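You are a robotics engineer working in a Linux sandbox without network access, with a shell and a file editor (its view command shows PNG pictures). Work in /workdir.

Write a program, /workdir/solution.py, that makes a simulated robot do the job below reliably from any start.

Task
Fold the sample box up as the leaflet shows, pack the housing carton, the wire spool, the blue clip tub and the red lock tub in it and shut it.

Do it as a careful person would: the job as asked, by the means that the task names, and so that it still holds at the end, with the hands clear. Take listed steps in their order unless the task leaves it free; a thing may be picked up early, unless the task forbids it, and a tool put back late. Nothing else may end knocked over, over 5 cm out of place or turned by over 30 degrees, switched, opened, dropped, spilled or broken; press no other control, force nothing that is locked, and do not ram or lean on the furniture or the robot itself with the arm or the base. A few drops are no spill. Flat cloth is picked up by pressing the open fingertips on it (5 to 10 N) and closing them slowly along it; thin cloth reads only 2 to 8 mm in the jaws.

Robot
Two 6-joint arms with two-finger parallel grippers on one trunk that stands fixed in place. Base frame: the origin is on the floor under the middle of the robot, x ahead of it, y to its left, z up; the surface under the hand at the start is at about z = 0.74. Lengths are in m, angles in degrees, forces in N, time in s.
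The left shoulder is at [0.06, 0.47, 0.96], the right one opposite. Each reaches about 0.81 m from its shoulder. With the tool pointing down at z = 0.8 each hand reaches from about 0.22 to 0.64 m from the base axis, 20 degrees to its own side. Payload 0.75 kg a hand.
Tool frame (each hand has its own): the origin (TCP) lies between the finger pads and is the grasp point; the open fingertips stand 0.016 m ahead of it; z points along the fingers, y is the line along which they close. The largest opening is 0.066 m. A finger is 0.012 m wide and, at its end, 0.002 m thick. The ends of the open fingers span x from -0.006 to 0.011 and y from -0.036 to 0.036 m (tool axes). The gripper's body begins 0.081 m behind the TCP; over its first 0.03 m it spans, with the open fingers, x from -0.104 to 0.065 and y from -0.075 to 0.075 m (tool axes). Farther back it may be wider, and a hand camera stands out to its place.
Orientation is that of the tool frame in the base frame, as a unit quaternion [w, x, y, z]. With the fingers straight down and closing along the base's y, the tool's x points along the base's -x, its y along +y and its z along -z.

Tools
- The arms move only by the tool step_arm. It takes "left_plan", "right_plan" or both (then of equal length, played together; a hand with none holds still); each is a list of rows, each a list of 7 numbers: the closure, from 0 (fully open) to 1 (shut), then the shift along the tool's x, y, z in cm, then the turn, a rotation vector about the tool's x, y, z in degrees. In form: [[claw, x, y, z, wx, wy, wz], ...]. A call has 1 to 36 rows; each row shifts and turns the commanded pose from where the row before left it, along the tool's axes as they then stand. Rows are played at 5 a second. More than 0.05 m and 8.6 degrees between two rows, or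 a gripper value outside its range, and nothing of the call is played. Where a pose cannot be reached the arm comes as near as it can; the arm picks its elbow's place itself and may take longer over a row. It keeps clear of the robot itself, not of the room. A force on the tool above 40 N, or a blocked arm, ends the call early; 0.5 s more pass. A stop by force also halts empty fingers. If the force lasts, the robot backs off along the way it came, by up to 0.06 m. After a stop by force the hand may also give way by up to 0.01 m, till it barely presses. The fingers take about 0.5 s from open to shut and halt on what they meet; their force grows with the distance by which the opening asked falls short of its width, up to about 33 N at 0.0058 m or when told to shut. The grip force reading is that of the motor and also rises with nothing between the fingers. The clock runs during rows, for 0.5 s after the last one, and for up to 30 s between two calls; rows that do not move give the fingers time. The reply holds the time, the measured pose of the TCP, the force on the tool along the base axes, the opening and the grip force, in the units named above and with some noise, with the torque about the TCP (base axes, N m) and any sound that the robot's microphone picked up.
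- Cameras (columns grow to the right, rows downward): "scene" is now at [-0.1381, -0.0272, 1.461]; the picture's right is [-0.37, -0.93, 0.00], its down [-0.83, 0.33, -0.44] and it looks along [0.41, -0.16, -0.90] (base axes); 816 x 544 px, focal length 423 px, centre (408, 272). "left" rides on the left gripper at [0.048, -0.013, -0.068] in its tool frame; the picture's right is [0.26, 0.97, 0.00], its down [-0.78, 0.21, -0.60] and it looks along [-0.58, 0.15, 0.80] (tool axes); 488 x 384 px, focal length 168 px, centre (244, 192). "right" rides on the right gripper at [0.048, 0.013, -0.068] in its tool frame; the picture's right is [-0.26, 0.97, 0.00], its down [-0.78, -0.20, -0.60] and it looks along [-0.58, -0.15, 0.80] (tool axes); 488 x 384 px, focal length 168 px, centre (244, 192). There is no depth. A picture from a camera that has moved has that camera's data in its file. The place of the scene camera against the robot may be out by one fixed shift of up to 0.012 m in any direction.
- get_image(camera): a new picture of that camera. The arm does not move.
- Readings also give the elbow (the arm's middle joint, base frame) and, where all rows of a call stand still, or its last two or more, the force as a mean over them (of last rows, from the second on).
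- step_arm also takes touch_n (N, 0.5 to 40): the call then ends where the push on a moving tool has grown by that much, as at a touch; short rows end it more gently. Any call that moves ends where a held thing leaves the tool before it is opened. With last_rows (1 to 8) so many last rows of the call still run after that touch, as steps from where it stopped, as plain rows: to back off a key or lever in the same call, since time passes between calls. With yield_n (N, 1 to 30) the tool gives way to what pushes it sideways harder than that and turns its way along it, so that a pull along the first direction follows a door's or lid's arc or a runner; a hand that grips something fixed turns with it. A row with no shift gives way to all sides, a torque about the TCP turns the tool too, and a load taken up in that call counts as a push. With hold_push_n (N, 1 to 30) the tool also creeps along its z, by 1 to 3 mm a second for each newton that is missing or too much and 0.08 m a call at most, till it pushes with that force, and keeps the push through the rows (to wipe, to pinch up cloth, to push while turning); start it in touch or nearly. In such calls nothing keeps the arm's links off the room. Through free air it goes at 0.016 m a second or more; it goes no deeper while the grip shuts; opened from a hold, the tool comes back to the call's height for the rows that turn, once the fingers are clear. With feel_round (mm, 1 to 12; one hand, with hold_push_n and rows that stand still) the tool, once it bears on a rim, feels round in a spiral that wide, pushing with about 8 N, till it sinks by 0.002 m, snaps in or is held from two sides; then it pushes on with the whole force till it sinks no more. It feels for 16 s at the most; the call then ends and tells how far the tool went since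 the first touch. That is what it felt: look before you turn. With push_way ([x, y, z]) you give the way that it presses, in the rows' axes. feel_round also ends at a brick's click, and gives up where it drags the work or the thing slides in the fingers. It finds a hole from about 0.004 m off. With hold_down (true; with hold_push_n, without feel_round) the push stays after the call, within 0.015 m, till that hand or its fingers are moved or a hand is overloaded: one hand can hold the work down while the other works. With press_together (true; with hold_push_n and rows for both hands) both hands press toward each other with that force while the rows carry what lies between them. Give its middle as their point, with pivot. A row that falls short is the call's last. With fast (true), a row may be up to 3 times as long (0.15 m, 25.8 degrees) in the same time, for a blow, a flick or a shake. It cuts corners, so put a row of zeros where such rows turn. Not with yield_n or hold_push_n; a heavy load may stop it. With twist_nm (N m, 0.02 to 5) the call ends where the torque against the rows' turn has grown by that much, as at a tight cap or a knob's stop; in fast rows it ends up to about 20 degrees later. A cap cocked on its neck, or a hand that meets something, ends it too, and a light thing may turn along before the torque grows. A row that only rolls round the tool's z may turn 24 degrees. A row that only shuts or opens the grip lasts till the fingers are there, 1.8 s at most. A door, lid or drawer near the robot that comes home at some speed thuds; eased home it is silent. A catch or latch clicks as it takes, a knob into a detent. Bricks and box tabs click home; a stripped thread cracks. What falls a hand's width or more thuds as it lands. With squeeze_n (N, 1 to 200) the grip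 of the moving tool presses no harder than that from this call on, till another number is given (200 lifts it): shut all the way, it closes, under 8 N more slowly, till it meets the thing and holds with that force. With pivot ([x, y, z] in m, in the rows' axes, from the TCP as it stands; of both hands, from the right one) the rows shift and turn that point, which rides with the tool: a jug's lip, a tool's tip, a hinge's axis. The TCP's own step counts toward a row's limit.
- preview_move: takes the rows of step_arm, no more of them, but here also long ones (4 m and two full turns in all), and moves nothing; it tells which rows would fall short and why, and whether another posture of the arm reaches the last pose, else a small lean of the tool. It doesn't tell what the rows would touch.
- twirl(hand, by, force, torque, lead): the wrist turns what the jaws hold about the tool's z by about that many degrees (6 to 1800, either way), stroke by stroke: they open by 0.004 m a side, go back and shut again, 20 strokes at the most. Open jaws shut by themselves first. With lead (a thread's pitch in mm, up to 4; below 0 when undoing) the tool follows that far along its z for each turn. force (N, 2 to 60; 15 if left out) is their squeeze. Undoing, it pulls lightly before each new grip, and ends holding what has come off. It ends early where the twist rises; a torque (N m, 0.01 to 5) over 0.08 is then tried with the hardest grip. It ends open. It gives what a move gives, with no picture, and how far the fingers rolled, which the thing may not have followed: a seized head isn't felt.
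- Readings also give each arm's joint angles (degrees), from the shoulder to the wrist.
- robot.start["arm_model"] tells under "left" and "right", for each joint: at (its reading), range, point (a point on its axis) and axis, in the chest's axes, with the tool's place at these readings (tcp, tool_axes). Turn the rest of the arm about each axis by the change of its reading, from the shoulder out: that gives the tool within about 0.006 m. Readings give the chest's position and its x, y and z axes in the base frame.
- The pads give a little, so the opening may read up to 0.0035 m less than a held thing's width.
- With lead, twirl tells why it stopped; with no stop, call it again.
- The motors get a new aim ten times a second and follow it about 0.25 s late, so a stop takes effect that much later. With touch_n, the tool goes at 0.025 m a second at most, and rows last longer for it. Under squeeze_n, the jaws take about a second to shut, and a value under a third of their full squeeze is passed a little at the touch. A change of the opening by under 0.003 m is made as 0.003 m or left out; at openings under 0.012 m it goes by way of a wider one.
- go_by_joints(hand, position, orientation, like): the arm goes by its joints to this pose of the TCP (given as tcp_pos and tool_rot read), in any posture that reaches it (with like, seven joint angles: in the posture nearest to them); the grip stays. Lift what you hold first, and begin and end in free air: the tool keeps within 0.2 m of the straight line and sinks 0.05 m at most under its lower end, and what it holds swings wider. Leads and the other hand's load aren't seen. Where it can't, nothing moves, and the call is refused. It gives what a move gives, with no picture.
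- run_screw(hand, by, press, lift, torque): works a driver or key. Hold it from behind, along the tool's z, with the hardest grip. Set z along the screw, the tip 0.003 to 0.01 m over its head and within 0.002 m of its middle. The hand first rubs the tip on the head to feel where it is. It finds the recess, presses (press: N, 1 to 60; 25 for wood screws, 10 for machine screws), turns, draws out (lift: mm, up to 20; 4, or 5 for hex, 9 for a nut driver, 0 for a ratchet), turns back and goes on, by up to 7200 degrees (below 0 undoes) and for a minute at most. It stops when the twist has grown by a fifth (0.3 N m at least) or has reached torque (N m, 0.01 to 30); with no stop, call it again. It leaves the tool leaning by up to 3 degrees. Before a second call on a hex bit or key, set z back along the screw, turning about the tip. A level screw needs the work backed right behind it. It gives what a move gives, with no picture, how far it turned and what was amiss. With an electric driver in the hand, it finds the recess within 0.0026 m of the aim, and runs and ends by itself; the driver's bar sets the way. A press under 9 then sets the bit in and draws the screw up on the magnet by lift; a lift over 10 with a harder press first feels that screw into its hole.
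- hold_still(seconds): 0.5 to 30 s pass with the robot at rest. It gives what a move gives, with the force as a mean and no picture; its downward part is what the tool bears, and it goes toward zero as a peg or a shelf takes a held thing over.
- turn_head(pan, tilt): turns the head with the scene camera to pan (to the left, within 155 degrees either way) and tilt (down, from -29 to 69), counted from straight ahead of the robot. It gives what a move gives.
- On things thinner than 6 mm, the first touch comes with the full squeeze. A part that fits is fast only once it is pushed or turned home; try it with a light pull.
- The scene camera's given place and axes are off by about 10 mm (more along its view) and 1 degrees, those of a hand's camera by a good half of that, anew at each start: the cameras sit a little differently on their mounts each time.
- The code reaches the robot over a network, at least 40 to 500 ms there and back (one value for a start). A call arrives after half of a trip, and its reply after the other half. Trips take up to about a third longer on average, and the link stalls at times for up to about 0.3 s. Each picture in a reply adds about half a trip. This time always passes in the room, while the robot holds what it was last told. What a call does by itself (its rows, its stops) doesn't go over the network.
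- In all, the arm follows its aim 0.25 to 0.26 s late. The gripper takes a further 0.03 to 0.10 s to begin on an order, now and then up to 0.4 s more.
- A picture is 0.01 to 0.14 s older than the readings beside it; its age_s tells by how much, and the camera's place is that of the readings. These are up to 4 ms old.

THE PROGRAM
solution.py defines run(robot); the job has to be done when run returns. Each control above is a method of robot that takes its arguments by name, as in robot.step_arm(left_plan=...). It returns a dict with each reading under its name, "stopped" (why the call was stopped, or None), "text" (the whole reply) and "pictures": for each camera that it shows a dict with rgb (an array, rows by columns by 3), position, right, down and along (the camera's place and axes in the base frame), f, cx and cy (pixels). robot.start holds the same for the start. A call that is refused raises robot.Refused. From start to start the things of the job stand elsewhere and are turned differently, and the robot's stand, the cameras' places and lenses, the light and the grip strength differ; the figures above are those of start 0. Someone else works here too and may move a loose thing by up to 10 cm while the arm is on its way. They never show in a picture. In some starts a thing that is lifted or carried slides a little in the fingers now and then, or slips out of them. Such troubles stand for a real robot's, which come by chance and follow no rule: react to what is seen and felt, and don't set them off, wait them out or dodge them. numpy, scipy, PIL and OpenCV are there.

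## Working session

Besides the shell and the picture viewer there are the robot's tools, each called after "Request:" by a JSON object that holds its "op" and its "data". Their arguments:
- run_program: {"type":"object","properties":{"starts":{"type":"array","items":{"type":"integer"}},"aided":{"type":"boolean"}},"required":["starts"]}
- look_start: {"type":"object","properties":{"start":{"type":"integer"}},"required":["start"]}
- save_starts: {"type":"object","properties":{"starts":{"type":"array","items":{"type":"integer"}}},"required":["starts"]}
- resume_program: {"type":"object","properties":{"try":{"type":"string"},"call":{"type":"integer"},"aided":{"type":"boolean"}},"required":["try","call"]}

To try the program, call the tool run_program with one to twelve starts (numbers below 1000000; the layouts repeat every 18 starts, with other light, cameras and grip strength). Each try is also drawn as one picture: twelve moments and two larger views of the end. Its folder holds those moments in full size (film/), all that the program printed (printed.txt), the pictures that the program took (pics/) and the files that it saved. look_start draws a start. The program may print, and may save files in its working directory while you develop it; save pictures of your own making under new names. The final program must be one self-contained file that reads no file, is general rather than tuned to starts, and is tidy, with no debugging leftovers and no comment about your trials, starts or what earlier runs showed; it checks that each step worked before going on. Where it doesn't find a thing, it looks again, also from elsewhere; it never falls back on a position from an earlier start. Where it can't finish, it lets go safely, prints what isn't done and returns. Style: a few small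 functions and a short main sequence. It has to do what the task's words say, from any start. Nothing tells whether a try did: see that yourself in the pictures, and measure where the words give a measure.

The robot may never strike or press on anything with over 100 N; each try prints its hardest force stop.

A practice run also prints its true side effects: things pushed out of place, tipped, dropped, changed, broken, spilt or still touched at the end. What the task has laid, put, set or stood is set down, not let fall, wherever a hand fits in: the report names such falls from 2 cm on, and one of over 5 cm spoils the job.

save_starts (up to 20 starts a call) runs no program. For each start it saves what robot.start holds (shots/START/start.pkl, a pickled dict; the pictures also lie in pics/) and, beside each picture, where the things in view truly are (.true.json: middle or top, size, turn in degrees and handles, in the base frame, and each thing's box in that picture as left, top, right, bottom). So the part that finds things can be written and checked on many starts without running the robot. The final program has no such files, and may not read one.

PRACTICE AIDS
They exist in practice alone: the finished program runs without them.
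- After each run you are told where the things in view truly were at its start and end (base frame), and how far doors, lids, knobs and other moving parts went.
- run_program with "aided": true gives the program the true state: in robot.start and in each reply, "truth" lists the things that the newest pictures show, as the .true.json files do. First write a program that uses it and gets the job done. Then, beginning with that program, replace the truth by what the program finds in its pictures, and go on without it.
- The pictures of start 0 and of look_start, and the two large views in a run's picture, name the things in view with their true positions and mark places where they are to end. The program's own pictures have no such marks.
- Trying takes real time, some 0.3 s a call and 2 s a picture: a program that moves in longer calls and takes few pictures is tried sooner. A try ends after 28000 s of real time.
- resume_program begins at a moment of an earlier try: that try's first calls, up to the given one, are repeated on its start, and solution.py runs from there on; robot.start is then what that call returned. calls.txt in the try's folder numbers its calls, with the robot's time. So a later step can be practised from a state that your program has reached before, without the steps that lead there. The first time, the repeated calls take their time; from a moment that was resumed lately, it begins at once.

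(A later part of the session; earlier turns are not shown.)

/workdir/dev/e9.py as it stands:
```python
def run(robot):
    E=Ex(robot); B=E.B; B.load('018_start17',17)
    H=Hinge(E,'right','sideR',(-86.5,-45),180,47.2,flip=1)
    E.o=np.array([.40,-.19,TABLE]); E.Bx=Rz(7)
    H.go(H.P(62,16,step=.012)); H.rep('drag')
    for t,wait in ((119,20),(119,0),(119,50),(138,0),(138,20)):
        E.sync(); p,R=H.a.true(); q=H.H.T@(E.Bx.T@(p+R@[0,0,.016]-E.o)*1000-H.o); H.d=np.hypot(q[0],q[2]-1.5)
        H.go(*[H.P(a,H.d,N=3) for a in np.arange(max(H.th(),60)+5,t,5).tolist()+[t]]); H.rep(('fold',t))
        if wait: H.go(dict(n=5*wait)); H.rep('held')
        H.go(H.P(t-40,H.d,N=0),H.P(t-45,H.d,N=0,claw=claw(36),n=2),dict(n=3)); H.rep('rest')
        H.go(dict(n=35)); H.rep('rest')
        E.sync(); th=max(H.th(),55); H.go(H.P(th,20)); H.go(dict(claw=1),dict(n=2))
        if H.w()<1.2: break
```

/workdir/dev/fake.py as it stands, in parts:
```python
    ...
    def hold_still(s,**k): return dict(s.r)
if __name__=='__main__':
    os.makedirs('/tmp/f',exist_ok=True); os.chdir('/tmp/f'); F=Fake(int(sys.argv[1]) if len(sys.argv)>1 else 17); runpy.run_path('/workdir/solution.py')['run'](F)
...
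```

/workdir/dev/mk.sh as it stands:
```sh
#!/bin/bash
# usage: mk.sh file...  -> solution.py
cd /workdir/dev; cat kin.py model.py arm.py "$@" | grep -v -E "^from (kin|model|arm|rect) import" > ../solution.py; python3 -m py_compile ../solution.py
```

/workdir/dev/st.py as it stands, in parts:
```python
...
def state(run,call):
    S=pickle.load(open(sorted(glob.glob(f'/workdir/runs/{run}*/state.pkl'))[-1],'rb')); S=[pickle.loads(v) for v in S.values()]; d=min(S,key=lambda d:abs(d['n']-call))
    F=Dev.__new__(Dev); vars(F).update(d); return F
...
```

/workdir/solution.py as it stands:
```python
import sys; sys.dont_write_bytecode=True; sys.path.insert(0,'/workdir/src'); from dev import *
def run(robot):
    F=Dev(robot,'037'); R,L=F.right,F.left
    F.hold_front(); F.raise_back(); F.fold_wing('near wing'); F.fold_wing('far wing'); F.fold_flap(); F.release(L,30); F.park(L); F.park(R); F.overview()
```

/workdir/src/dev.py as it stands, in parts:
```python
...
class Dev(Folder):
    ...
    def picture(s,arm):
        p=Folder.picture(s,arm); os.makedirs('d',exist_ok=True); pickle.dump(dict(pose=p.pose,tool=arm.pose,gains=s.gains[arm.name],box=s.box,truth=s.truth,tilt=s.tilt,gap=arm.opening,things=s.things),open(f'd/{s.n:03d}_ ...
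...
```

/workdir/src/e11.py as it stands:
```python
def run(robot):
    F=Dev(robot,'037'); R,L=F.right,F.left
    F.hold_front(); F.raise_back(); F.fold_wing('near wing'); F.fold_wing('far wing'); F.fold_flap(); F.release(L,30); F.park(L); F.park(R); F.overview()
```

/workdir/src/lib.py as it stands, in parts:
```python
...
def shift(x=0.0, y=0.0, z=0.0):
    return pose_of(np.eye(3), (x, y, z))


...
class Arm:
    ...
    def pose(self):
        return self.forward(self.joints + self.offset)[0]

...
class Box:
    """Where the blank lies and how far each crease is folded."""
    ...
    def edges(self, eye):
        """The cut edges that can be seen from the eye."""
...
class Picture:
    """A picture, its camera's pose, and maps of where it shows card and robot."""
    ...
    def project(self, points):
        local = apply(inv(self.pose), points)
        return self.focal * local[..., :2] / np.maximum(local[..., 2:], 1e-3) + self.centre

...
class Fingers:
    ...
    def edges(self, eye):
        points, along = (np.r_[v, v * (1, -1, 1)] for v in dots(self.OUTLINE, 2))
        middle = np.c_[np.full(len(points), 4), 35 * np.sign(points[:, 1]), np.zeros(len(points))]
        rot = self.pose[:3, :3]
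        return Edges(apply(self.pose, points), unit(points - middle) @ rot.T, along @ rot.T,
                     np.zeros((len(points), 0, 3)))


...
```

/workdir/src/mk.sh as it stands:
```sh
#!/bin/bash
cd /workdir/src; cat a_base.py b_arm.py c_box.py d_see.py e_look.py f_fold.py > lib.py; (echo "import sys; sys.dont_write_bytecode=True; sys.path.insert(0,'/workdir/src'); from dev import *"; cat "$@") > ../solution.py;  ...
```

```bash
cd /workdir; cat src/d_see.py src/e_look.py src/dev.py; cat src/e10.py src/e9.py
```

```text
# ---------------------------------------------------------------- seeing

Fit = namedtuple("Fit", "model cover support")
Shot = namedtuple("Shot", "arm joints seen pivot weight stay")


def sample(image, pixels):
    return cv2.remap(image, *np.moveaxis(pixels, -1, 0).astype("f4"), cv2.INTER_LINEAR,
                     borderMode=cv2.BORDER_REPLICATE)


class Picture:
    """A picture, its camera's pose, and maps of where it shows card and robot."""

    def __init__(self, data, pose, gains=1.0):
        self.pose, self.focal = pose, data["f"]
        self.centre = np.array([data["cx"], data["cy"]]) - 0.5
        self.rgb = cv2.GaussianBlur((data["rgb"] * gains).astype("f4"), (0, 0), 0.6)
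        smooth = cv2.GaussianBlur(self.rgb, (0, 0), 1)
        red, green, blue = smooth.transpose(2, 0, 1)
        total = smooth.sum(2) + 15
        warm, ruddy = (red - blue) / total, (red - green) / total
        card = (warm > 0.09) & (warm < 0.32) & (ruddy > 0.03) & (ruddy < 0.15) & (total > 110)
        black = ((smooth.max(2) < 62) & (red - blue < 20)).astype("u1")
        patch = np.ones((7, 7), "u1")
        self.robot = cv2.dilate(cv2.morphologyEx(black, cv2.MORPH_OPEN, patch), patch).astype("f4")
        self.card = card.astype("f4")
        self.tan = np.maximum(self.rgb[..., 0] - self.rgb[..., 2], 0) + 0.15 * self.rgb[..., 1]

    def project(self, points):
        local = apply(inv(self.pose), points)
        return self.focal * local[..., :2] / np.maximum(local[..., 2:], 1e-3) + self.centre

    def shows(self, pixels):
        return ((pixels > 2) & (pixels < 2 * self.centre - 2)).all(-1)

    def card_edge(self, lines):
        """How sharply card ends at each place along lines of pixels."""
        tan = sample(self.tan, lines)
        drop = tan[:, 4:-8] - tan[:, 8:-4]
        good = (sample(self.card, lines[:, :-12]) > 0.5) & (drop > 0.15 * (tan[:, 4:-8] + 10))
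        return drop, good & (sample(self.robot, lines[:, 6:-6]) < 0.1)

    def finger_edge(self, lines):
        light = sample(self.rgb.max(2), lines)
        rise = light[:, 8:-4] - light[:, 4:-8]
        return rise, (light[:, :-12].clip(62) == 62) & (rise > 15)

    def match(self, edges, detector, reach):
        """For the edge points in view: the way across each, and how far off the edge is seen."""
        pixels = self.project(edges.points)
        view = self.shows(pixels)
        if detector == self.card_edge and view.any():
            view[view] = sample(self.robot, pixels[view, None])[:, 0] < 0.1
        edges, pixels = Edges(*(v[view] for v in edges)), pixels[view]
        if not view.any():
            return edges, pixels, np.zeros(0)
        along = self.project(edges.points + 0.1 * edges.along) - pixels
        across = unit(np.c_[along[:, 1], -along[:, 0]])
        out = self.project(edges.points + 0.1 * edges.outward) - pixels
        across *= np.sign((across * out).sum(1))[:, None]
        steps = np.arange(-reach - 3, reach + 3.1, 0.5)
        lines = pixels[:, None] + steps[:, None] * across[:, None]
        strength, good = detector(lines)
        steps = steps[6:-6]
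        score = strength * (good & self.shows(lines[:, 6:-6])) * np.exp(-0.75 * (steps / reach) ** 2)
        rows, peak = np.arange(len(pixels)), score.argmax(1)
        best = peak.clip(1, len(steps) - 2)
        a, b, c = (strength[rows, best + k] for k in (-1, 0, 1))
        offset = steps[best] + 0.5 * np.clip(0.5 * (a - c) / np.minimum(a - 2 * b + c, -1e-6), -1, 1)
        offset += 0.4 * (detector == self.card_edge)
        return edges, across, np.where((peak == best) & (score[rows, peak] > 0), offset, np.nan)

    def fit(self, model, spread, pivot, detector, reaches=(16, 10, 6, 4, 3, 2)):
        """Shift, turn and bend a model, within its spread, till its edges lie on those seen."""
        eye, prior = self.pose[:3, 3], np.diag(np.maximum(spread, 1e-3) ** -2.0)
        total = np.zeros(len(spread))
        for reach in reaches:
            edges, across, offset = self.match(model.edges(eye), detector, reach)
            found, offset = np.isfinite(offset), np.nan_to_num(offset)
            local = apply(inv(self.pose), edges.points)
            slope = np.c_[across, -(across * local[:, :2]).sum(1) / local[:, 2]]
            slope = (slope * self.focal / local[:, 2:]) @ self.pose[:3, :3].T
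            jac = np.c_[slope, np.radians(np.cross(edges.points - pivot, slope)),
                        np.einsum("nki,ni->nk", edges.motion, slope)]
            change = np.zeros(len(spread))
            for scale in np.maximum(0.5, 0.5 * reach * 0.8 ** np.arange(8)):
                error = offset - jac @ change
                weight = found / (1 + (error / scale) ** 2) ** 2 / max(scale, 1.5) ** 2
                information = jac.T @ (jac * weight[:, None]) + prior
                change = np.linalg.solve(information, jac.T @ (weight * offset) - prior @ total)
            model, total = model.nudged(change, pivot), total + change
        near = found & (np.abs(offset - jac @ change) < 1)
        return Fit(model, np.linalg.inv(information), near.sum() / (len(near) + 20))

    def top_view(self, image, height, cell):
        """An image's values on a level grid over the table; rows run along x, columns along y."""
        x, y = np.mgrid[AREA[0]:AREA[1]:cell, AREA[2]:AREA[3]:cell]
        pixels = self.project(np.dstack([x, y, np.full(x.shape, height)]))
        return sample(image, pixels), self.shows(pixels)


AREA = (100, 800, -800, 600)


def colour_gains(data):
    """Gains that make the table a middle grey in this camera."""
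    picture = Picture(data, camera_pose(data))
    pixels = picture.project(np.mgrid[280:500:5, -600:450:5, TABLE:TABLE + 1].reshape(3, -1).T)
    colours = sample(picture.rgb, pixels[None, picture.shows(pixels)])[0]
    light = np.percentile(colours.sum(1), 80)
    colours = colours[colours.sum(1) > 0.35 * light]
    colours = colours[np.argsort(colours[:, 0] / (colours[:, 2] + 1))]
    grey = colours[len(colours) // 16:len(colours) // 4].mean(0)
    return grey.mean() / grey * 370 / light


class Fingers:
    """The outline of the open fingertips, as the hand's camera sees it."""

    OUTLINE = [(15.8, 41, -14), (8.6, 32.9, 15.8), (-1.8, 33.1, 16), (-7.5, 33.1, -14)]

    def __init__(self, pose):
        self.pose = pose

    def nudged(self, change, pivot):
        return Fingers(nudge(change, pivot) @ self.pose)

    def edges(self, eye):
        points, along = (np.r_[v, v * (1, -1, 1)] for v in dots(self.OUTLINE, 2))
        middle = np.c_[np.full(len(points), 4), 35 * np.sign(points[:, 1]), np.zeros(len(points))]
        rot = self.pose[:3, :3]
        return Edges(apply(self.pose, points), unit(points - middle) @ rot.T, along @ rot.T,
                     np.zeros((len(points), 0, 3)))


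def find_blank(picture, near=None, cell=4, half=90):
    """The rough pose of the flat blank, anywhere or near a given one."""
    shown, view = picture.top_view((2 * picture.card - 1) * (1 - picture.robot), TABLE + CARD, cell)
    shown, best = np.pad(shown * view, half), (0, None)
    x, y = np.mgrid[AREA[0]:AREA[1]:cell, AREA[2]:AREA[3]:cell]
    allowed = True if near is None else np.hypot(x - near[0, 3], y - near[1, 3]) < 70
    for yaw in np.arange(-180, 180, 3) if near is None else rotvec(near)[2] + np.arange(-12, 13, 2):
        stamp = np.zeros((2 * half + 1, 2 * half + 1), "f4")
        for frame, (*_, outline) in zip(Box(turn(Z, yaw)).frames(), PANELS.values()):
            corners = apply(frame, [(u, v, 0) for u, v in outline])[:, 1::-1] / cell + half
            cv2.fillConvexPoly(stamp, corners.round().astype("i4"), 1)
        score = allowed * cv2.matchTemplate(shown, stamp, cv2.TM_CCORR) / stamp.sum()
        if score.max() > best[0]:
            best = score.max(), lying(x.flat[score.argmax()], y.flat[score.argmax()], yaw)
    if best[0] < (0.5 if near is None else 0.1):
        raise Trouble("the flat box is not to be seen")
    return best[1]


def calibrate(arms, shots, stays, fingers):
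    """Find the joint offsets and camera mounts that explain the shots of the lying box.

    stays: the box's rough pose for each time that it lay still; returns the true ones.
    """
    spread = np.r_[[2, 2, 2, 3, 3, 6, 6, 6, 6, 0.7, 0.7, 0.7] * 2, [15, 15, 3] * len(stays)]

    def unpack(x):
        offsets = {arm: np.radians(x[12 * i:12 * i + 6]) for i, arm in enumerate(arms)}
        mounts = {arm: arm.given_mount @ nudge(x[12 * i + 6:12 * i + 12])
                  for i, arm in enumerate(arms)}
        boxes = [stay @ shift(dx, dy) @ turn(Z, yaw)
                 for stay, (dx, dy, yaw) in zip(stays, x[24:].reshape(-1, 3))]
        return offsets, mounts, boxes

    def errors(x):
        offsets, mounts, boxes = unpack(x)
        parts = [x / spread]
        for shot in shots + fingers:
            eye = mounts[shot.arm]
            if shot.stay is not None:
                tool = shot.arm.forward(shot.joints + offsets[shot.arm])[0]
                eye = inv(boxes[shot.stay]) @ tool @ eye
            parts.append(shot.weight @ twist_of(inv(shot.seen) @ eye, shot.pivot))
        return np.concatenate(parts)

    offsets, mounts, boxes = unpack(least_squares(errors, 0 * spread, loss="soft_l1", f_scale=3).x)
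    for arm in arms:
        arm.offset, arm.mount = offsets[arm], mounts[arm]
        arm.aim = arm.forward(arm.wanted + arm.offset)[0]
    return boxes


def shot_of(arm, joints, picture, fit, pivot, slack, stay):
    """What a fit tells about the camera's pose against the model, in the camera's axes."""
    rot = np.kron(np.eye(2), picture.pose[:3, :3])
    cover = rot.T @ fit.cover[:6, :6] @ rot + np.diag(np.repeat(slack, 3) ** 2)
    return Shot(arm, joints, inv(fit.model.pose) @ picture.pose, apply(inv(picture.pose), pivot),
                np.linalg.inv(np.linalg.cholesky(cover)), stay)


# ---------------------------------------------------------------- looking about

# Views for calibration: target on the blank, lean away from and across the arm, roll, distance.
VIEWS = [(0, 30, 15, 0, 0, 170), (-60, 60, 25, 20, 100, 120), (50, 70, 5, -25, -110, 120),
         (-50, -90, 0, -20, 40, 110), (40, 110, 35, 0, -50, 100), (30, -70, 10, 15, 150, 110)]


def pointing(way, camera):
    """Tool axes with the fingers along one direction and the camera towards another."""
    way = unit(np.asarray(way, float))
    side = unit(np.cross(way, camera))
    return pose_of(np.c_[np.cross(side, way), side, way], 0)


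class Looker(Body):
    def __init__(self, robot, start):
        super().__init__(robot, start)
        self.shots, self.stays, self.fingers, self.brightest = [], [], {}, {}
        self.gains = {name: colour_gains(data) for name, data in start["pictures"].items()}

    def park(self, arm):
        side = np.sign(arm.shoulder[1])
        self.jump(arm, shift(230, 420 * side, 1060) @ pointing(-Z, -X))

    def picture(self, arm):
        data = self.robot.get_image(camera=arm.name)["pictures"][arm.name]
        arm.joints = arm.refine(arm.joints, camera_pose(data) @ inv(arm.given_mount))
        return Picture(data, arm.pose @ arm.mount, self.gains[arm.name])

    def overview(self):
        data = self.robot.get_image(camera="scene")["pictures"]["scene"]
        return Picture(data, camera_pose(data), self.gains["scene"])

    def view(self, arm, target, away, across, roll, distance):
        """A pose from which the hand's camera sees the target, as far as the arm reaches."""
        out = unit((target - arm.shoulder) * (1, 1, 0))
        way = unit(out * sin(away) + np.cross(Z, out) * sin(across) - Z * cos(away))
        place = target - way * distance
        beyond = np.linalg.norm((place - 150 * way - arm.shoulder)[:2]) - 520
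        if beyond > 0:
            place = place - beyond * out + Z * min(beyond / 3, 60)
            way = unit(way + 0.6 * min(beyond / 150, 1) * out)
        return shift(*place) @ pointing(way, -out) @ turn(Z, roll)

    def survey(self, arm, views):
        """Look at the lying box from several postures and calibrate the arms by it."""
        for x, y, *view in views:
            try:
                self.jump(arm, self.view(arm, apply(self.box.pose, (x, y, 0)), *view))
            except (Trouble, self.robot.Refused):
                continue
            picture, pivot = self.picture(arm), arm.pose[:3, 3]
            known = sum(shot.arm is arm for shot in self.shots) > 2
            spread = np.r_[np.repeat([4, 1.5] if known else [12, 4], 3),
                           [0.2 + 3 * (self.box.angles[name] > 5) for name in HINGES]]
            guesses = [self.box] if known else [self.box, Box(find_blank(picture, self.box.pose))]
            fit = max((picture.fit(guess, spread, pivot, picture.card_edge, (24, 16, 10, 6, 4, 3, 2))
                       for guess in guesses), key=lambda fit: fit.support)
            self.note_fit(arm, picture, fit)
            self.brightest[arm] = np.maximum(self.brightest.get(arm, 0), picture.rgb)
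            if fit.support > 0.4:
                self.shots.append(shot_of(arm, arm.joints, picture, fit, pivot, (0.5, 0.17),
                                          len(self.stays) - 1))
                self.adjust()
        picture.rgb, picture.pose = self.brightest[arm], arm.mount
        fit = picture.fit(Fingers(np.eye(4)), np.repeat([4, 0.7], 3), np.zeros(3),
                          picture.finger_edge)
        self.note_fit(arm, picture, fit)
        self.fingers[arm] = shot_of(arm, None, picture, fit, np.zeros(3), (0.2, 0.1), None)
        self.adjust()

    def adjust(self):
        self.stays = calibrate([self.left, self.right], self.shots, self.stays,
                               list(self.fingers.values()))
        self.box = Box(self.stays[-1], self.box.angles)

    def note_fit(self, *a):
        pass

    def see(self, arm, slid=6, **guesses):
        """Update the lying box from a picture; guesses: likely angles of creases just worked."""
        picture, pose = self.picture(arm), self.box.pose
        box = Box(lying(*pose[:2, 3], rotvec(pose)[2]), self.box.angles)
        spread = np.r_[slid, slid, 1, 0.4, 0.4, slid / 3,
                       [8 if name in guesses else 2 if box.angles[name] > 3 else 0.2
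                        for name in HINGES]]
        fits = [picture.fit(box.bent(**dict(zip(guesses, angles))), spread, arm.pose[:3, 3],
                            picture.card_edge, (4 * slid, 16, 10, 6, 4, 3, 2))
                for angles in product(*guesses.values())]
        fit = max(fits, key=lambda fit: fit.support)
        self.note_fit(arm, picture, fit)
        if fit.support < 0.3:
            raise Trouble("the box is not where it should be")
        self.box = fit.model
from lib import *
import pickle,sys,os,shutil,glob
NAMES={'right side':'near side','left side':'far side','right front ear':'near front ear','left front ear':'far front ear','right back ear':'near back ear','left back ear':'far back ear','front wall':'front','wall top':'top','inner wall':'inner','back wall':'back','lid':'lid','lid flap':'flap','left lid wing':'far wing','right lid wing':'near wing'}
np.set_printoptions(suppress=True,precision=1,linewidth=200)
def short(n): return ''.join(w[0] for w in n.split()) if ' ' in n else n
fm=lambda v,d=0:','.join(f'{x:.{d}f}' for x in v)
class Link:
    def __init__(s,robot,owner): s.r,s.o,s.Refused=robot,owner,robot.Refused
    def __getattr__(s,k):
        def f(**a):
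            s.o.n+=1; r=getattr(s.r,k)(**a); s.o.learn(r); return r
        return f
class Dev(Folder):
    def __init__(s,robot,resume=None):
        s.out=open('out.txt','w'); s.states={}; shutil.copy('/workdir/src/lib.py','lib_copy.txt')
        if resume:
            S=pickle.load(open(sorted(glob.glob(f'/workdir/runs/{resume}*/state.pkl'))[-1],'rb')); t=min(S,key=lambda t:abs(t-robot.start['time'])); s.states={k:v for k,v in S.items() if k<=t}
            vars(s).update(pickle.loads(S[t])); s.robot=Link(robot,s); s.say('resumed at',t,robot.start['time']); s.shown={}; s.learn(robot.start); s.take(robot.start)
        else:
            s.truth=Box(lying(0,0,0)); s.tilt=0; s.shown={}; s.n=0; s.things={}; s.learn(robot.start); Folder.__init__(s,Link(robot,s),robot.start)
    def say(s,*a): print(s.n,*a,file=s.out,flush=True)
    def learn(s,r):
        s.truth=Box(s.truth.pose,s.truth.angles)
        for x in r.get('truth') or []:
            if x['name']=='sample box': s.truth.pose=lying(x['centre'][0]*1e3,x['centre'][1]*1e3,x['yaw']+180); s.tilt=(round(x['centre'][2]*1e3-741.5),x['tilt'])
            elif x['name'][11:] in NAMES: s.truth.angles[NAMES[x['name'][11:]]]=x['now']
            else: s.things[x['name']]=x
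    def save(s):
        s.states[s.reply['time']]=pickle.dumps({k:v for k,v in vars(s).items() if k not in('out','states','robot','brightest')}|{'brightest':{}}); pickle.dump(s.states,open('state.pkl','wb'))
    def jump(s,*a): Folder.jump(s,*a); s.save()
    def move_both(s,plans,**k):
        try: Folder.move_both(s,plans,**k); s.save()
        finally:
            f=sys._getframe(1)
            while f.f_code.co_name in('move','move_both','stroke'): f=f.f_back
            for a in plans: s.note(f.f_code.co_name,a)
    def cheat(s,pose=True): s.box=Box(s.truth.pose if pose else s.box.pose,s.truth.angles)
    def picture(s,arm):
        p=Folder.picture(s,arm); os.makedirs('d',exist_ok=True); pickle.dump(dict(pose=p.pose,tool=arm.pose,gains=s.gains[arm.name],box=s.box,truth=s.truth,tilt=s.tilt,gap=arm.opening,things=s.things),open(f'd/{s.n:03d}_{arm.name}.pkl','wb')); return p
    def note_fit(s,arm,picture,fit):
        m=fit.model
        if isinstance(m,Box):
            d=inv(s.truth.pose)@m.pose; s.say('fit',arm.name[0],f's{fit.support:.2f}',fm(d[:3,3],1),fm(rotvec(d),1),*[f'{short(k)}={v:.0f}/{s.truth.angles[k]:.0f}' for k,v in m.angles.items() if abs(v-s.truth.angles[k])>2.5])
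        else: s.say('fingers',f's{fit.support:.2f}',fm(twist_of(m.pose),1))
    def note(s,tag,a):
        b=s.truth; Bi=inv(b.pose); p=apply(Bi@a.pose,(3.4,0,16)); e=p-apply(Bi@a.aim,(3.4,0,16))
        now={short(k):round(v) for k,v in b.angles.items()}; now['@']=fm([*b.pose[:2,3],rotvec(b.pose)[2]])+(str(s.tilt) if s.tilt and (abs(s.tilt[0])>1 or s.tilt[1]) else '')
        d=' '.join(f'{k}={v}' for k,v in now.items() if (v!=s.shown.get(k) if k=='@' else abs(v-s.shown.get(k,0))>1 and not s.shown.update({k:v}))); s.shown['@']=now['@']
        ex=[l for l in s.reply['text'].split('\n') if any(w in l for w in('sound','click','thud','hear','stopped in','out of reach'))]
        r=Bi[:3,:3]@rotvec(a.pose@inv(a.aim))
        s.say(tag[:8],a.name[0],fm(p),'e',fm(e),*(['r',fm(r)] if np.abs(r).max()>1.5 else []),f'g{a.opening:.0f}/{a.grip:.0f} F{np.linalg.norm(s.reply[a.name+"_contact_force"]):.0f}',d,*[x[:70] for x in ex])
    def begin(s):
        s.box=Box(find_blank(s.overview())) if 0 else None
        s.park(s.left); s.park(s.right); s.robot.turn_head(pan=0,tilt=58); s.box=Box(find_blank(s.overview())); s.stays=[s.box.pose]
        s.survey(s.right,VIEWS); s.park(s.right); s.survey(s.left,VIEWS); s.park(s.left)
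        for a in (s.left,s.right): s.say(a.name,np.degrees(a.offset),twist_of(a.mount@inv(a.given_mount),a.mount[:3,3]))
        s.say('box',twist_of(inv(s.truth.pose)@s.box.pose))
    def quick(s,arm,name,to):
        c=np.array(s.things[name]['centre'])*1e3+[1,-5,0]; g=shift(c[0],c[1],745)@turn(Z,-60)@tip(-1); h=shift(*to,745)@turn(Z,-60)@tip(-1)
        s.jump(arm,shift(z=80)@g); s.move(arm,Step(gap=OPEN),Step(g,pace=12),Step(gap=0,rows=4),Step(shift(z=50)@g),Step(shift(z=50)@h),Step(h,pace=10),Step(gap=OPEN,rows=3),Step(shift(z=80)@h))
def run(robot):
    F=Dev(robot,'021_start17'); R,L=F.right,F.left
    F.quick(L,'blue clip tub',(450,260)); F.park(L)
    F.fold_side('far side',-55,-1); F.carry(R,lying(365,-90,0)); F.release(R); F.see(R,**{'far side':(80,95)})
    F.fold_side('near side',45,1); F.carry(R,lying(322,-33,0)); F.release(R); F.see(R,**{'near side':(80,95)})
    F.pin(R,-200)
    F.fold_ear(L,'far front ear'); F.fold_ear(L,'near front ear')
    F.unpin(R); F.pin(L,160)
    F.fold_ear(R,'near back ear'); F.fold_ear(R,'far back ear'); F.unpin(L)
    F.lift_front(); F.fold_front(); F.overview()
def run(robot):
    F=Dev(robot,'036'); R,L=F.right,F.left; F.box=F.box.bent(front=90,top=90,inner=90,**{'far side':90,'near side':90})
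    F.unpin(R); F.park(R)
    top=F.box.pose@shift(0,77,48.5)@tip(1)
    F.move(L,Step(shift(z=25)@top,0),Step(top,pace=8))
    for f in (6,12,18):
        F.move(L,Step(push=f,rows=2),Step(rows=2)); F.say(F.reply['text'][-200:] if f==18 else '')
    F.move(L,Step(push=0),Step(shift(z=50)@top,60)); F.picture(L); F.park(L); F.overview()
```

Request:
{"op": "resume_program", "data": {"try": "037_start17", "call": 174, "aided": true}}

```text
start 17: the program crashed; ended at 434 s after 3 calls; force stops 0; side effects: none; picture: runs/038_start17/film.png
truly, at the start (base frame, m): sample box middle [0.405, -0.088, 0.741], turned -167.0 degrees; housing carton middle [0.526, 0.156, 0.751], turned 96.0 degrees; sample box inside top [0.406, -0.09, 0.743], turned -167.0 degrees; wire spool middle [0.642, 0.203, 0.751], turned 96.0 degrees; blue clip tub middle [0.338, 0.178, 0.751], turned 103.0 degrees; red lock tub middle [0.302, 0.339, 0.751], turned -3.0 degrees; sample box right side middle [0.298, -0.113, 0.741], turned to 0.0 degrees (shut 90.0, open 0.0); sample box front wall middle [0.381, 0.014, 0.741], turned to -0.0 degrees (shut 90.0, open 0.0); sample box right front ear middle [0.274, -0.009, 0.741], turned to -0.0 degrees (shut 90.0, open 0.0); sample box wall top middle [0.375, 0.041, 0.741], turned to -0.0 degrees (shut 90.0, open 0.0); sample box inner wall middle [0.369, 0.066, 0.741], turned to 0.0 degrees (shut 90.0, open 0.0); sample box back wall middle [0.43, -0.19, 0.741], turned to -0.0 degrees (shut 90.0, open 0.0); sample box right back ear middle [0.323, -0.215, 0.741], turned to 0.0 degrees (shut 90.0, open 0.0); sample box left side middle [0.513, -0.063, 0.741], turned to 0.0 degrees (shut 90.0, open 0.0); sample box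 left front ear middle [0.488, 0.042, 0.741], turned to -0.0 degrees (shut 90.0, open 0.0); black lead plug middle [0.467, 0.406, 0.746], turned -90.0 degrees
truly, at the end (base frame, m): sample box middle [0.327, -0.034, 0.742], turned 177.0 degrees; housing carton middle [0.526, 0.156, 0.751], turned 96.0 degrees; sample box inside top [0.327, -0.036, 0.743], turned 177.0 degrees; wire spool middle [0.642, 0.203, 0.751], turned 96.0 degrees; blue clip tub middle [0.446, 0.268, 0.751], turned 104.0 degrees; red lock tub middle [0.302, 0.339, 0.751], turned -3.0 degrees; sample box wall top middle [0.331, 0.044, 0.789], turned to 90.2 degrees (shut 90.0, open 0.0); sample box front wall middle [0.331, 0.048, 0.765], turned to 89.4 degrees (shut 90.0, open 0.0); sample box inner wall middle [0.331, 0.041, 0.765], turned to 88.9 degrees (shut 90.0, open 0.0); sample box left side middle [0.414, -0.038, 0.765], turned to 89.2 degrees (shut 90.0, open 0.0); sample box right side middle [0.24, -0.03, 0.765], turned to 89.2 degrees (shut 90.0, open 0.0); sample box left back ear middle [0.384, -0.118, 0.765], turned to 83.4 degrees (shut 90.0, open 0.0); sample box right back ear middle [0.263, -0.112, 0.765], turned to 83.6 degrees (shut 90.0, open 0.0); sample box back wall middle [0.322, -0.139, 0.742], turned to -0.2 degrees (shut 90.0, open 0.0); sample box lid middle [0.318, -0.239, 0.741], turned to 0.1 degrees (shut 90.0, open 0.0); sample box left lid wing middle [0.418, -0.247, 0.742], turned to 0.2 degrees (shut 90.0, open 0.0)
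truly, parts that move: sample box right side turns from 90 (shut) to 0 (open) degrees: 0 at the start, 0 to 89.2 on the way, 89.2 at the end; sample box front wall turns from 90 (shut) to 0 (open) degrees: -0 at the start, -0 to 89.6 on the way, 89.4 at the end; sample box right front ear turns from 90 (shut) to 0 (open) degrees: -0 at the start, -0 to -0 on the way, -0 at the end; sample box wall top turns from 90 (shut) to 0 (open) degrees: -0 at the start, -0 to 90.2 on the way, 90.2 at the end; sample box inner wall turns from 90 (shut) to 0 (open) degrees: 0 at the start, 0 to 104.3 on the way, 88.9 at the end; sample box back wall turns from 90 (shut) to 0 (open) degrees: -0 at the start, -0.7 to 0.2 on the way, -0.2 at the end; sample box right back ear turns from 90 (shut) to 0 (open) degrees: 0 at the start, 0 to 83.6 on the way, 83.6 at the end; sample box left side turns from 90 (shut) to 0 (open) degrees: 0 at the start, 0 to 89.2 on the way, 89.2 at the end
Traceback (most recent call last):
  File "solution.py", line 4, in run
    F.hold_front(); F.raise_back(); F.fold_wing('near wing'); F.fold_wing('far wing'); F.fold_flap(); F.release(L,30); F.park(L); F.park(R); F.overview()
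    ~~~~~~~~~~~~^^
  File "/workdir/src/lib.py", line 891, in hold_front
    self.grasp(self.left, lambda: self.under_front(-3.4, 20, 0, 0))
    ~~~~~~~~~~^^^^^^^^^^^^^^^^^^^^^^^^^^^^^^^^^^^^^^^^^^^^^^^^^^^^^
  File "/workdir/src/lib.py", line 817, in grasp
    self.see(arm)
    ~~~~~~~~^^^^^
  File "/workdir/src/lib.py", line 698, in see
    raise Trouble("the box is not where it should be")
lib.Trouble: the box is not where it should be
```

```bash
cd /workdir; cat runs/038*/out.txt; ls runs/038*/pics runs/038*/d; cat dev/mont.py; ls dev
```

```text
174 resumed at 430.2 430.2
176 grasp l 1,75,80 e -1,1,-1 g40/0 F4 fs=89 ns=89 ffe=96 fbe=83 nfe=97 nbe=84 front=89 top=90 inner=89 @=327,-34,-3
177 fit l s0.15 2.5,-4.8,0.0 -0.0,-0.0,0.2 ffe=81/96 fbe=81/83 nfe=80/97 nbe=80/84
runs/038_start17/d:
177_left.pkl

runs/038_start17/pics:
227_left.json
227_left.png
import sys,glob,cv2,numpy as np
# mont.py run [cols] [scale] [select...]
run=sorted(glob.glob(f'/workdir/runs/{sys.argv[1]}*'))[-1]; cols=int(sys.argv[2]); sc=float(sys.argv[3])
fs=[f for f in sorted(glob.glob(run+'/pics/*.png'),key=lambda f:int(f.split('/')[-1].split('_')[0])) if '/000_' not in f]
if len(sys.argv)>4: fs=eval('fs['+sys.argv[4]+']') if ':' in sys.argv[4] else [f for f in fs if f.split('/')[-1].split('_')[0].lstrip('0') in sys.argv[4:]]
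ims=[]
for f in fs:
    im=cv2.imread(f)
    if 'scene' in f:
        import json; d=json.load(open(f[:-3]+'json')); Q=(np.array([.37,-.04,.8])-d['position'])@np.c_[d['right'],d['down'],d['along']]
        u,v=d['f']*Q[:2]/Q[2]+[408,272]; w=d['f']*.27/Q[2]; im=cv2.warpAffine(im,np.array([[244/w,0,244-u*244/w],[0,244/w,192-v*244/w]]),(488,384),flags=cv2.INTER_CUBIC)
    im=(255*(im/255.)**.75).astype('u1'); im=cv2.resize(im,None,fx=sc,fy=sc,interpolation=cv2.INTER_CUBIC if sc>1 else cv2.INTER_AREA); cv2.putText(im,f.split('/')[-1][:-4],(4,16),0,.55,(0,255,255),2); ims.append(im)
while len(ims)%cols: ims.append(ims[0]*0)
cv2.imwrite('/workdir/v/a.png',np.vstack([np.hstack(ims[i:i+cols]) for i in range(0,len(ims),cols)]))
a1.py
a2.py
a3.py
a4.py
a5.py
a5b.py
a6.py
a7.py
a8.py
arm.py
common.py
dry.py
e1.py
e2.py
e3.py
e4.py
e5.py
e6.py
e7.py
e8.py
e9.py
fake.py
fits.pkl
g.pkl
kin.py
maps.py
mk.sh
model.py
mont.py
rect.py
st.py
```

```bash
cd /workdir; cat > dev/ov.py <<'EOF'
import sys,glob,pickle,json; sys.dont_write_bytecode=True; sys.path.insert(0,'/workdir/src')
from dev import *
from PIL import Image
def load(run,n):
    R=sorted(glob.glob(f'/workdir/runs/{run}*'))[-1]
    ds=sorted(glob.glob(R+'/d/*.pkl'),key=lambda f:int(os.path.basename(f).split('_')[0]))
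    ps=[f for f in sorted(glob.glob(R+'/pics/*.png'),key=lambda f:int(os.path.basename(f).split('_')[0])) if 'scene' not in f and '/000_' not in f]
    ps=ps[-len(ds):]
    out=[]
    for d,p in zip(ds,ps):
        k=int(os.path.basename(d).split('_')[0])
        if n is not None and k not in n: continue
        D=pickle.load(open(d,'rb')); j=json.load(open(p[:-3]+'json')); j['rgb']=np.array(Image.open(p).convert('RGB'))
        out.append((k,Picture(j,D['pose'],D['gains']),D,j))
    return out
def draw(pic,j,box,sc=2,col=(0,255,0),im=None):
    if im is None:
        im=cv2.resize((255*(j['rgb'][...,::-1]/255.)**.75).astype('u1'),None,fx=sc,fy=sc,interpolation=cv2.INTER_CUBIC)
    e=box.edges(pic.pose[:3,3])
    for u,v in (pic.project(e.points)+.5)*sc-.5: cv2.circle(im,(int(round(u)),int(round(v))),1,col,-1)
    return im
if __name__=='__main__':
    ims=[]
    for k,pic,D,j in load(sys.argv[1],[int(a) for a in sys.argv[2:]] or None):
        im=draw(pic,j,Box(shift(0,-5)@D['truth'].pose,D['truth'].angles)); cv2.putText(im,str(k),(4,16),0,.55,(0,255,255),2); ims.append(im)
    cv2.imwrite('/workdir/v/a.png',np.hstack(ims))
EOF
python3 dev/ov.py 038
```

```text
(no output)
```

View /workdir/v/a.png

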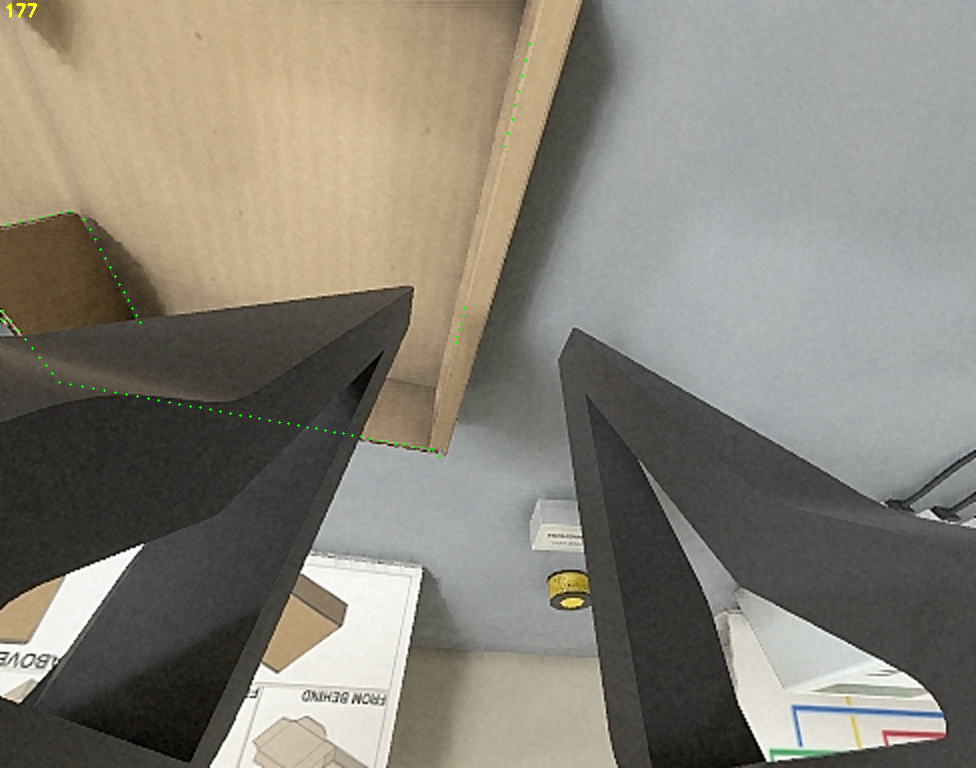

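```bash
cd /workdir; cat >> src/dev.py <<'EOF'
class Cheat(Dev):
    gauge=(1,-5)
    def see(s,arm,slid=6,**g):
        s.picture(arm); s.box=Box(shift(*s.gauge)@s.truth.pose,s.truth.angles)
EOF
sed -i 's/F=Dev(/F=Cheat(/' src/e11.py; src/mk.sh e11.py
```

```text
(no output)
```

Request:
{"op": "resume_program", "data": {"try": "037_start17", "call": 174, "aided": true}}

```text
start 17: the program ran to its end; ended at 547 s after 45 calls; force stops 0; side effects: none; picture: runs/039_start17/film.png
truly, at the start (base frame, m): sample box middle [0.405, -0.088, 0.741], turned -167.0 degrees; housing carton middle [0.526, 0.156, 0.751], turned 96.0 degrees; sample box inside top [0.406, -0.09, 0.743], turned -167.0 degrees; wire spool middle [0.642, 0.203, 0.751], turned 96.0 degrees; blue clip tub middle [0.338, 0.178, 0.751], turned 103.0 degrees; red lock tub middle [0.302, 0.339, 0.751], turned -3.0 degrees; sample box right side middle [0.298, -0.113, 0.741], turned to 0.0 degrees (shut 90.0, open 0.0); sample box front wall middle [0.381, 0.014, 0.741], turned to -0.0 degrees (shut 90.0, open 0.0); sample box right front ear middle [0.274, -0.009, 0.741], turned to -0.0 degrees (shut 90.0, open 0.0); sample box wall top middle [0.375, 0.041, 0.741], turned to -0.0 degrees (shut 90.0, open 0.0); sample box inner wall middle [0.369, 0.066, 0.741], turned to 0.0 degrees (shut 90.0, open 0.0); sample box back wall middle [0.43, -0.19, 0.741], turned to -0.0 degrees (shut 90.0, open 0.0); sample box right back ear middle [0.323, -0.215, 0.741], turned to 0.0 degrees (shut 90.0, open 0.0); sample box left side middle [0.513, -0.063, 0.741], turned to 0.0 degrees (shut 90.0, open 0.0); sample box left front ear middle [0.488, 0.042, 0.741], turned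 to -0.0 degrees (shut 90.0, open 0.0); black lead plug middle [0.467, 0.406, 0.746], turned -90.0 degrees
truly, at the end (base frame, m): sample box middle [0.33, -0.032, 0.741], turned 178.0 degrees; housing carton middle [0.526, 0.156, 0.751], turned 96.0 degrees; sample box inside top [0.33, -0.034, 0.743], turned 178.0 degrees; wire spool middle [0.642, 0.203, 0.751], turned 96.0 degrees; blue clip tub middle [0.446, 0.268, 0.751], turned 104.0 degrees; red lock tub middle [0.302, 0.339, 0.751], turned -3.0 degrees; sample box lid flap middle [0.32, -0.307, 0.804], turned to 83.3 degrees (shut 90.0, open 0.0); sample box right lid wing middle [0.235, -0.23, 0.788], turned to 72.5 degrees (shut 90.0, open 0.0); black test lead middle [0.348, 0.429, 0.743]; red test lead middle [0.348, 0.527, 0.743]; sample box lid middle [0.323, -0.234, 0.77], turned to -7.2 degrees (shut 90.0, open 0.0); orange t-shirt middle [0.411, -0.549, 0.77], its own corners (two of the hem, then the upper outer ends) [[0.357, -0.567, 0.741], [0.369, -0.504, 0.741], [0.398, -0.453, 0.741], [0.457, -0.571, 0.745]], the middle of its top edge [0.4, -0.496, 0.771], 21% lying open; sample box left lid wing middle [0.409, -0.237, 0.788], turned to 74.7 degrees (shut 90.0, open 0.0); black lead plug middle [0.467, 0.406, 0.746], turned -90.0 degrees; black lead plug middle [0.467, 0.452, 0.746], turned -90.0 degrees; red lead plug middle [0.467, 0.504, 0.746], turned -90.0 degrees
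truly, parts that move: sample box right side turns from 90 (shut) to 0 (open) degrees: 0 at the start, 0 to 89.3 on the way, 89.3 at the end; sample box front wall turns from 90 (shut) to 0 (open) degrees: -0 at the start, -0 to 90.4 on the way, 89.4 at the end; sample box right front ear turns from 90 (shut) to 0 (open) degrees: -0 at the start, -0 to 89.7 on the way, 89.7 at the end; sample box wall top turns from 90 (shut) to 0 (open) degrees: -0 at the start, -0 to 90.7 on the way, 89.4 at the end; sample box inner wall turns from 90 (shut) to 0 (open) degrees: 0 at the start, 0 to 90 on the way, 89.7 at the end; sample box back wall turns from 90 (shut) to 0 (open) degrees: -0 at the start, -1.6 to 87.5 on the way, 17.9 at the end; sample box right back ear turns from 90 (shut) to 0 (open) degrees: 0 at the start, 0 to 88.4 on the way, 84.9 at the end; sample box left side turns from 90 (shut) to 0 (open) degrees: 0 at the start, 0 to 89.3 on the way, 89.3 at the end
```

```bash
cd /workdir; cat runs/039*/out.txt
```

```text
174 resumed at 430.2 430.2
176 grasp l 1,75,78 e -1,1,-2 g40/0 F5 fs=89 ns=89 ffe=96 fbe=83 nfe=97 nbe=84 front=89 top=90 inner=89 @=327,-34,-3
178 grasp l -1,73,19 e -3,1,-1 g8/27 F7 @=327,-33,-3
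179 raise_ba l 0,70,17 e -1,2,-2 g8/27 F7 back=-2 @=329,-16,-2(46, 34)
182 raise_ba r -6,-268,189 e -2,-0,-2 g2/33 F6 lid=-3 @=329,-15,-2(46, 34)
183 raise_ba l 0,73,19 e 1,3,-1 g8/27 F16 fbe=85 lid=14 @=330,-31,-2
183 raise_ba r -5,-219,173 e 0,0,0 g2/33 F12 
184 raise_ba r -2,-57,216 e 1,-1,3 g2/33 F17 back=88
185 raise_ba r -5,-234,162 e 0,-1,1 g2/33 F7 lid=2 flap=2
186 release r -7,-272,206 e -1,-0,-1 g60/0 F9 back=36 lid=0
189 grasp r -117,-263,132 e -1,0,2 g40/0 F6 nfe=90 @=330,-32,-2
191 grasp r -105,-216,96 e 1,0,0 g2/33 F16 
193 fold_win r -70,-154,148 e -5,-3,-1 r -1,-0,2 g2/34 F14 nbe=88 back=74 lid=-20 flap=-16 nw=125 @=331,-31,-2
194 fold_win r -89,-203,115 e -1,-0,1 g2/33 F5 nbe=86 lid=-8 flap=-5 nw=74
195 release r -90,-245,160 e 1,-0,2 g60/0 F8 nw=72
198 grasp r 117,-168,201 e -1,1,-3 g40/0 F5 back=36
200 grasp r 106,-225,80 e -2,1,-2 g2/33 F4 ffe=90
202 fold_win r 67,-165,142 e -1,-1,-1 g2/32 F11 lid=-6 flap=-17 fw=128 @=331,-31,-2(0, 1)
203 fold_win r 89,-212,103 e -1,1,1 g2/33 F5 lid=-8 flap=-6 fw=75 @=331,-32,-2
204 release r 91,-260,141 e -1,-0,1 g60/0 F7 
207 grasp r -0,-331,128 e -1,-0,1 g40/0 F6 
209 grasp r -1,-275,102 e -2,1,-1 g2/33 F5 
210 fold_fla r 0,-288,26 e -1,-0,0 g2/33 F11 flap=81
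212 fold_fla r 1,-274,13 e -2,0,-4 g2/33 F10 back=7 flap=143 @=330,-32,-2
213 fold_fla r 1,-253,116 e -1,-2,-2 g2/33 F12 lid=-5 flap=84
214 release r 1,-229,172 e -1,-0,-2 g60/0 F8 lid=-7
216 release l -2,71,80 e -1,-0,0 g60/0 F7 
```

```bash
cd /workdir; python3 dev/mont.py 039 3 1; ls runs/039*/film | head -20; tail -5 runs/039*/calls.txt
```

```text
00_429s.png
01_456s.png
02_456s.png
03_480s.png
04_480s.png
05_508s.png
06_508s.png
07_537s.png
08_537s.png
09_547s.png
10_547s.png
11_547s.png
215 539.8 s get_image
216 542.3 s step_arm
217 544.6 s go_by_joints
218 546.4 s go_by_joints
219 546.7 s get_image
```

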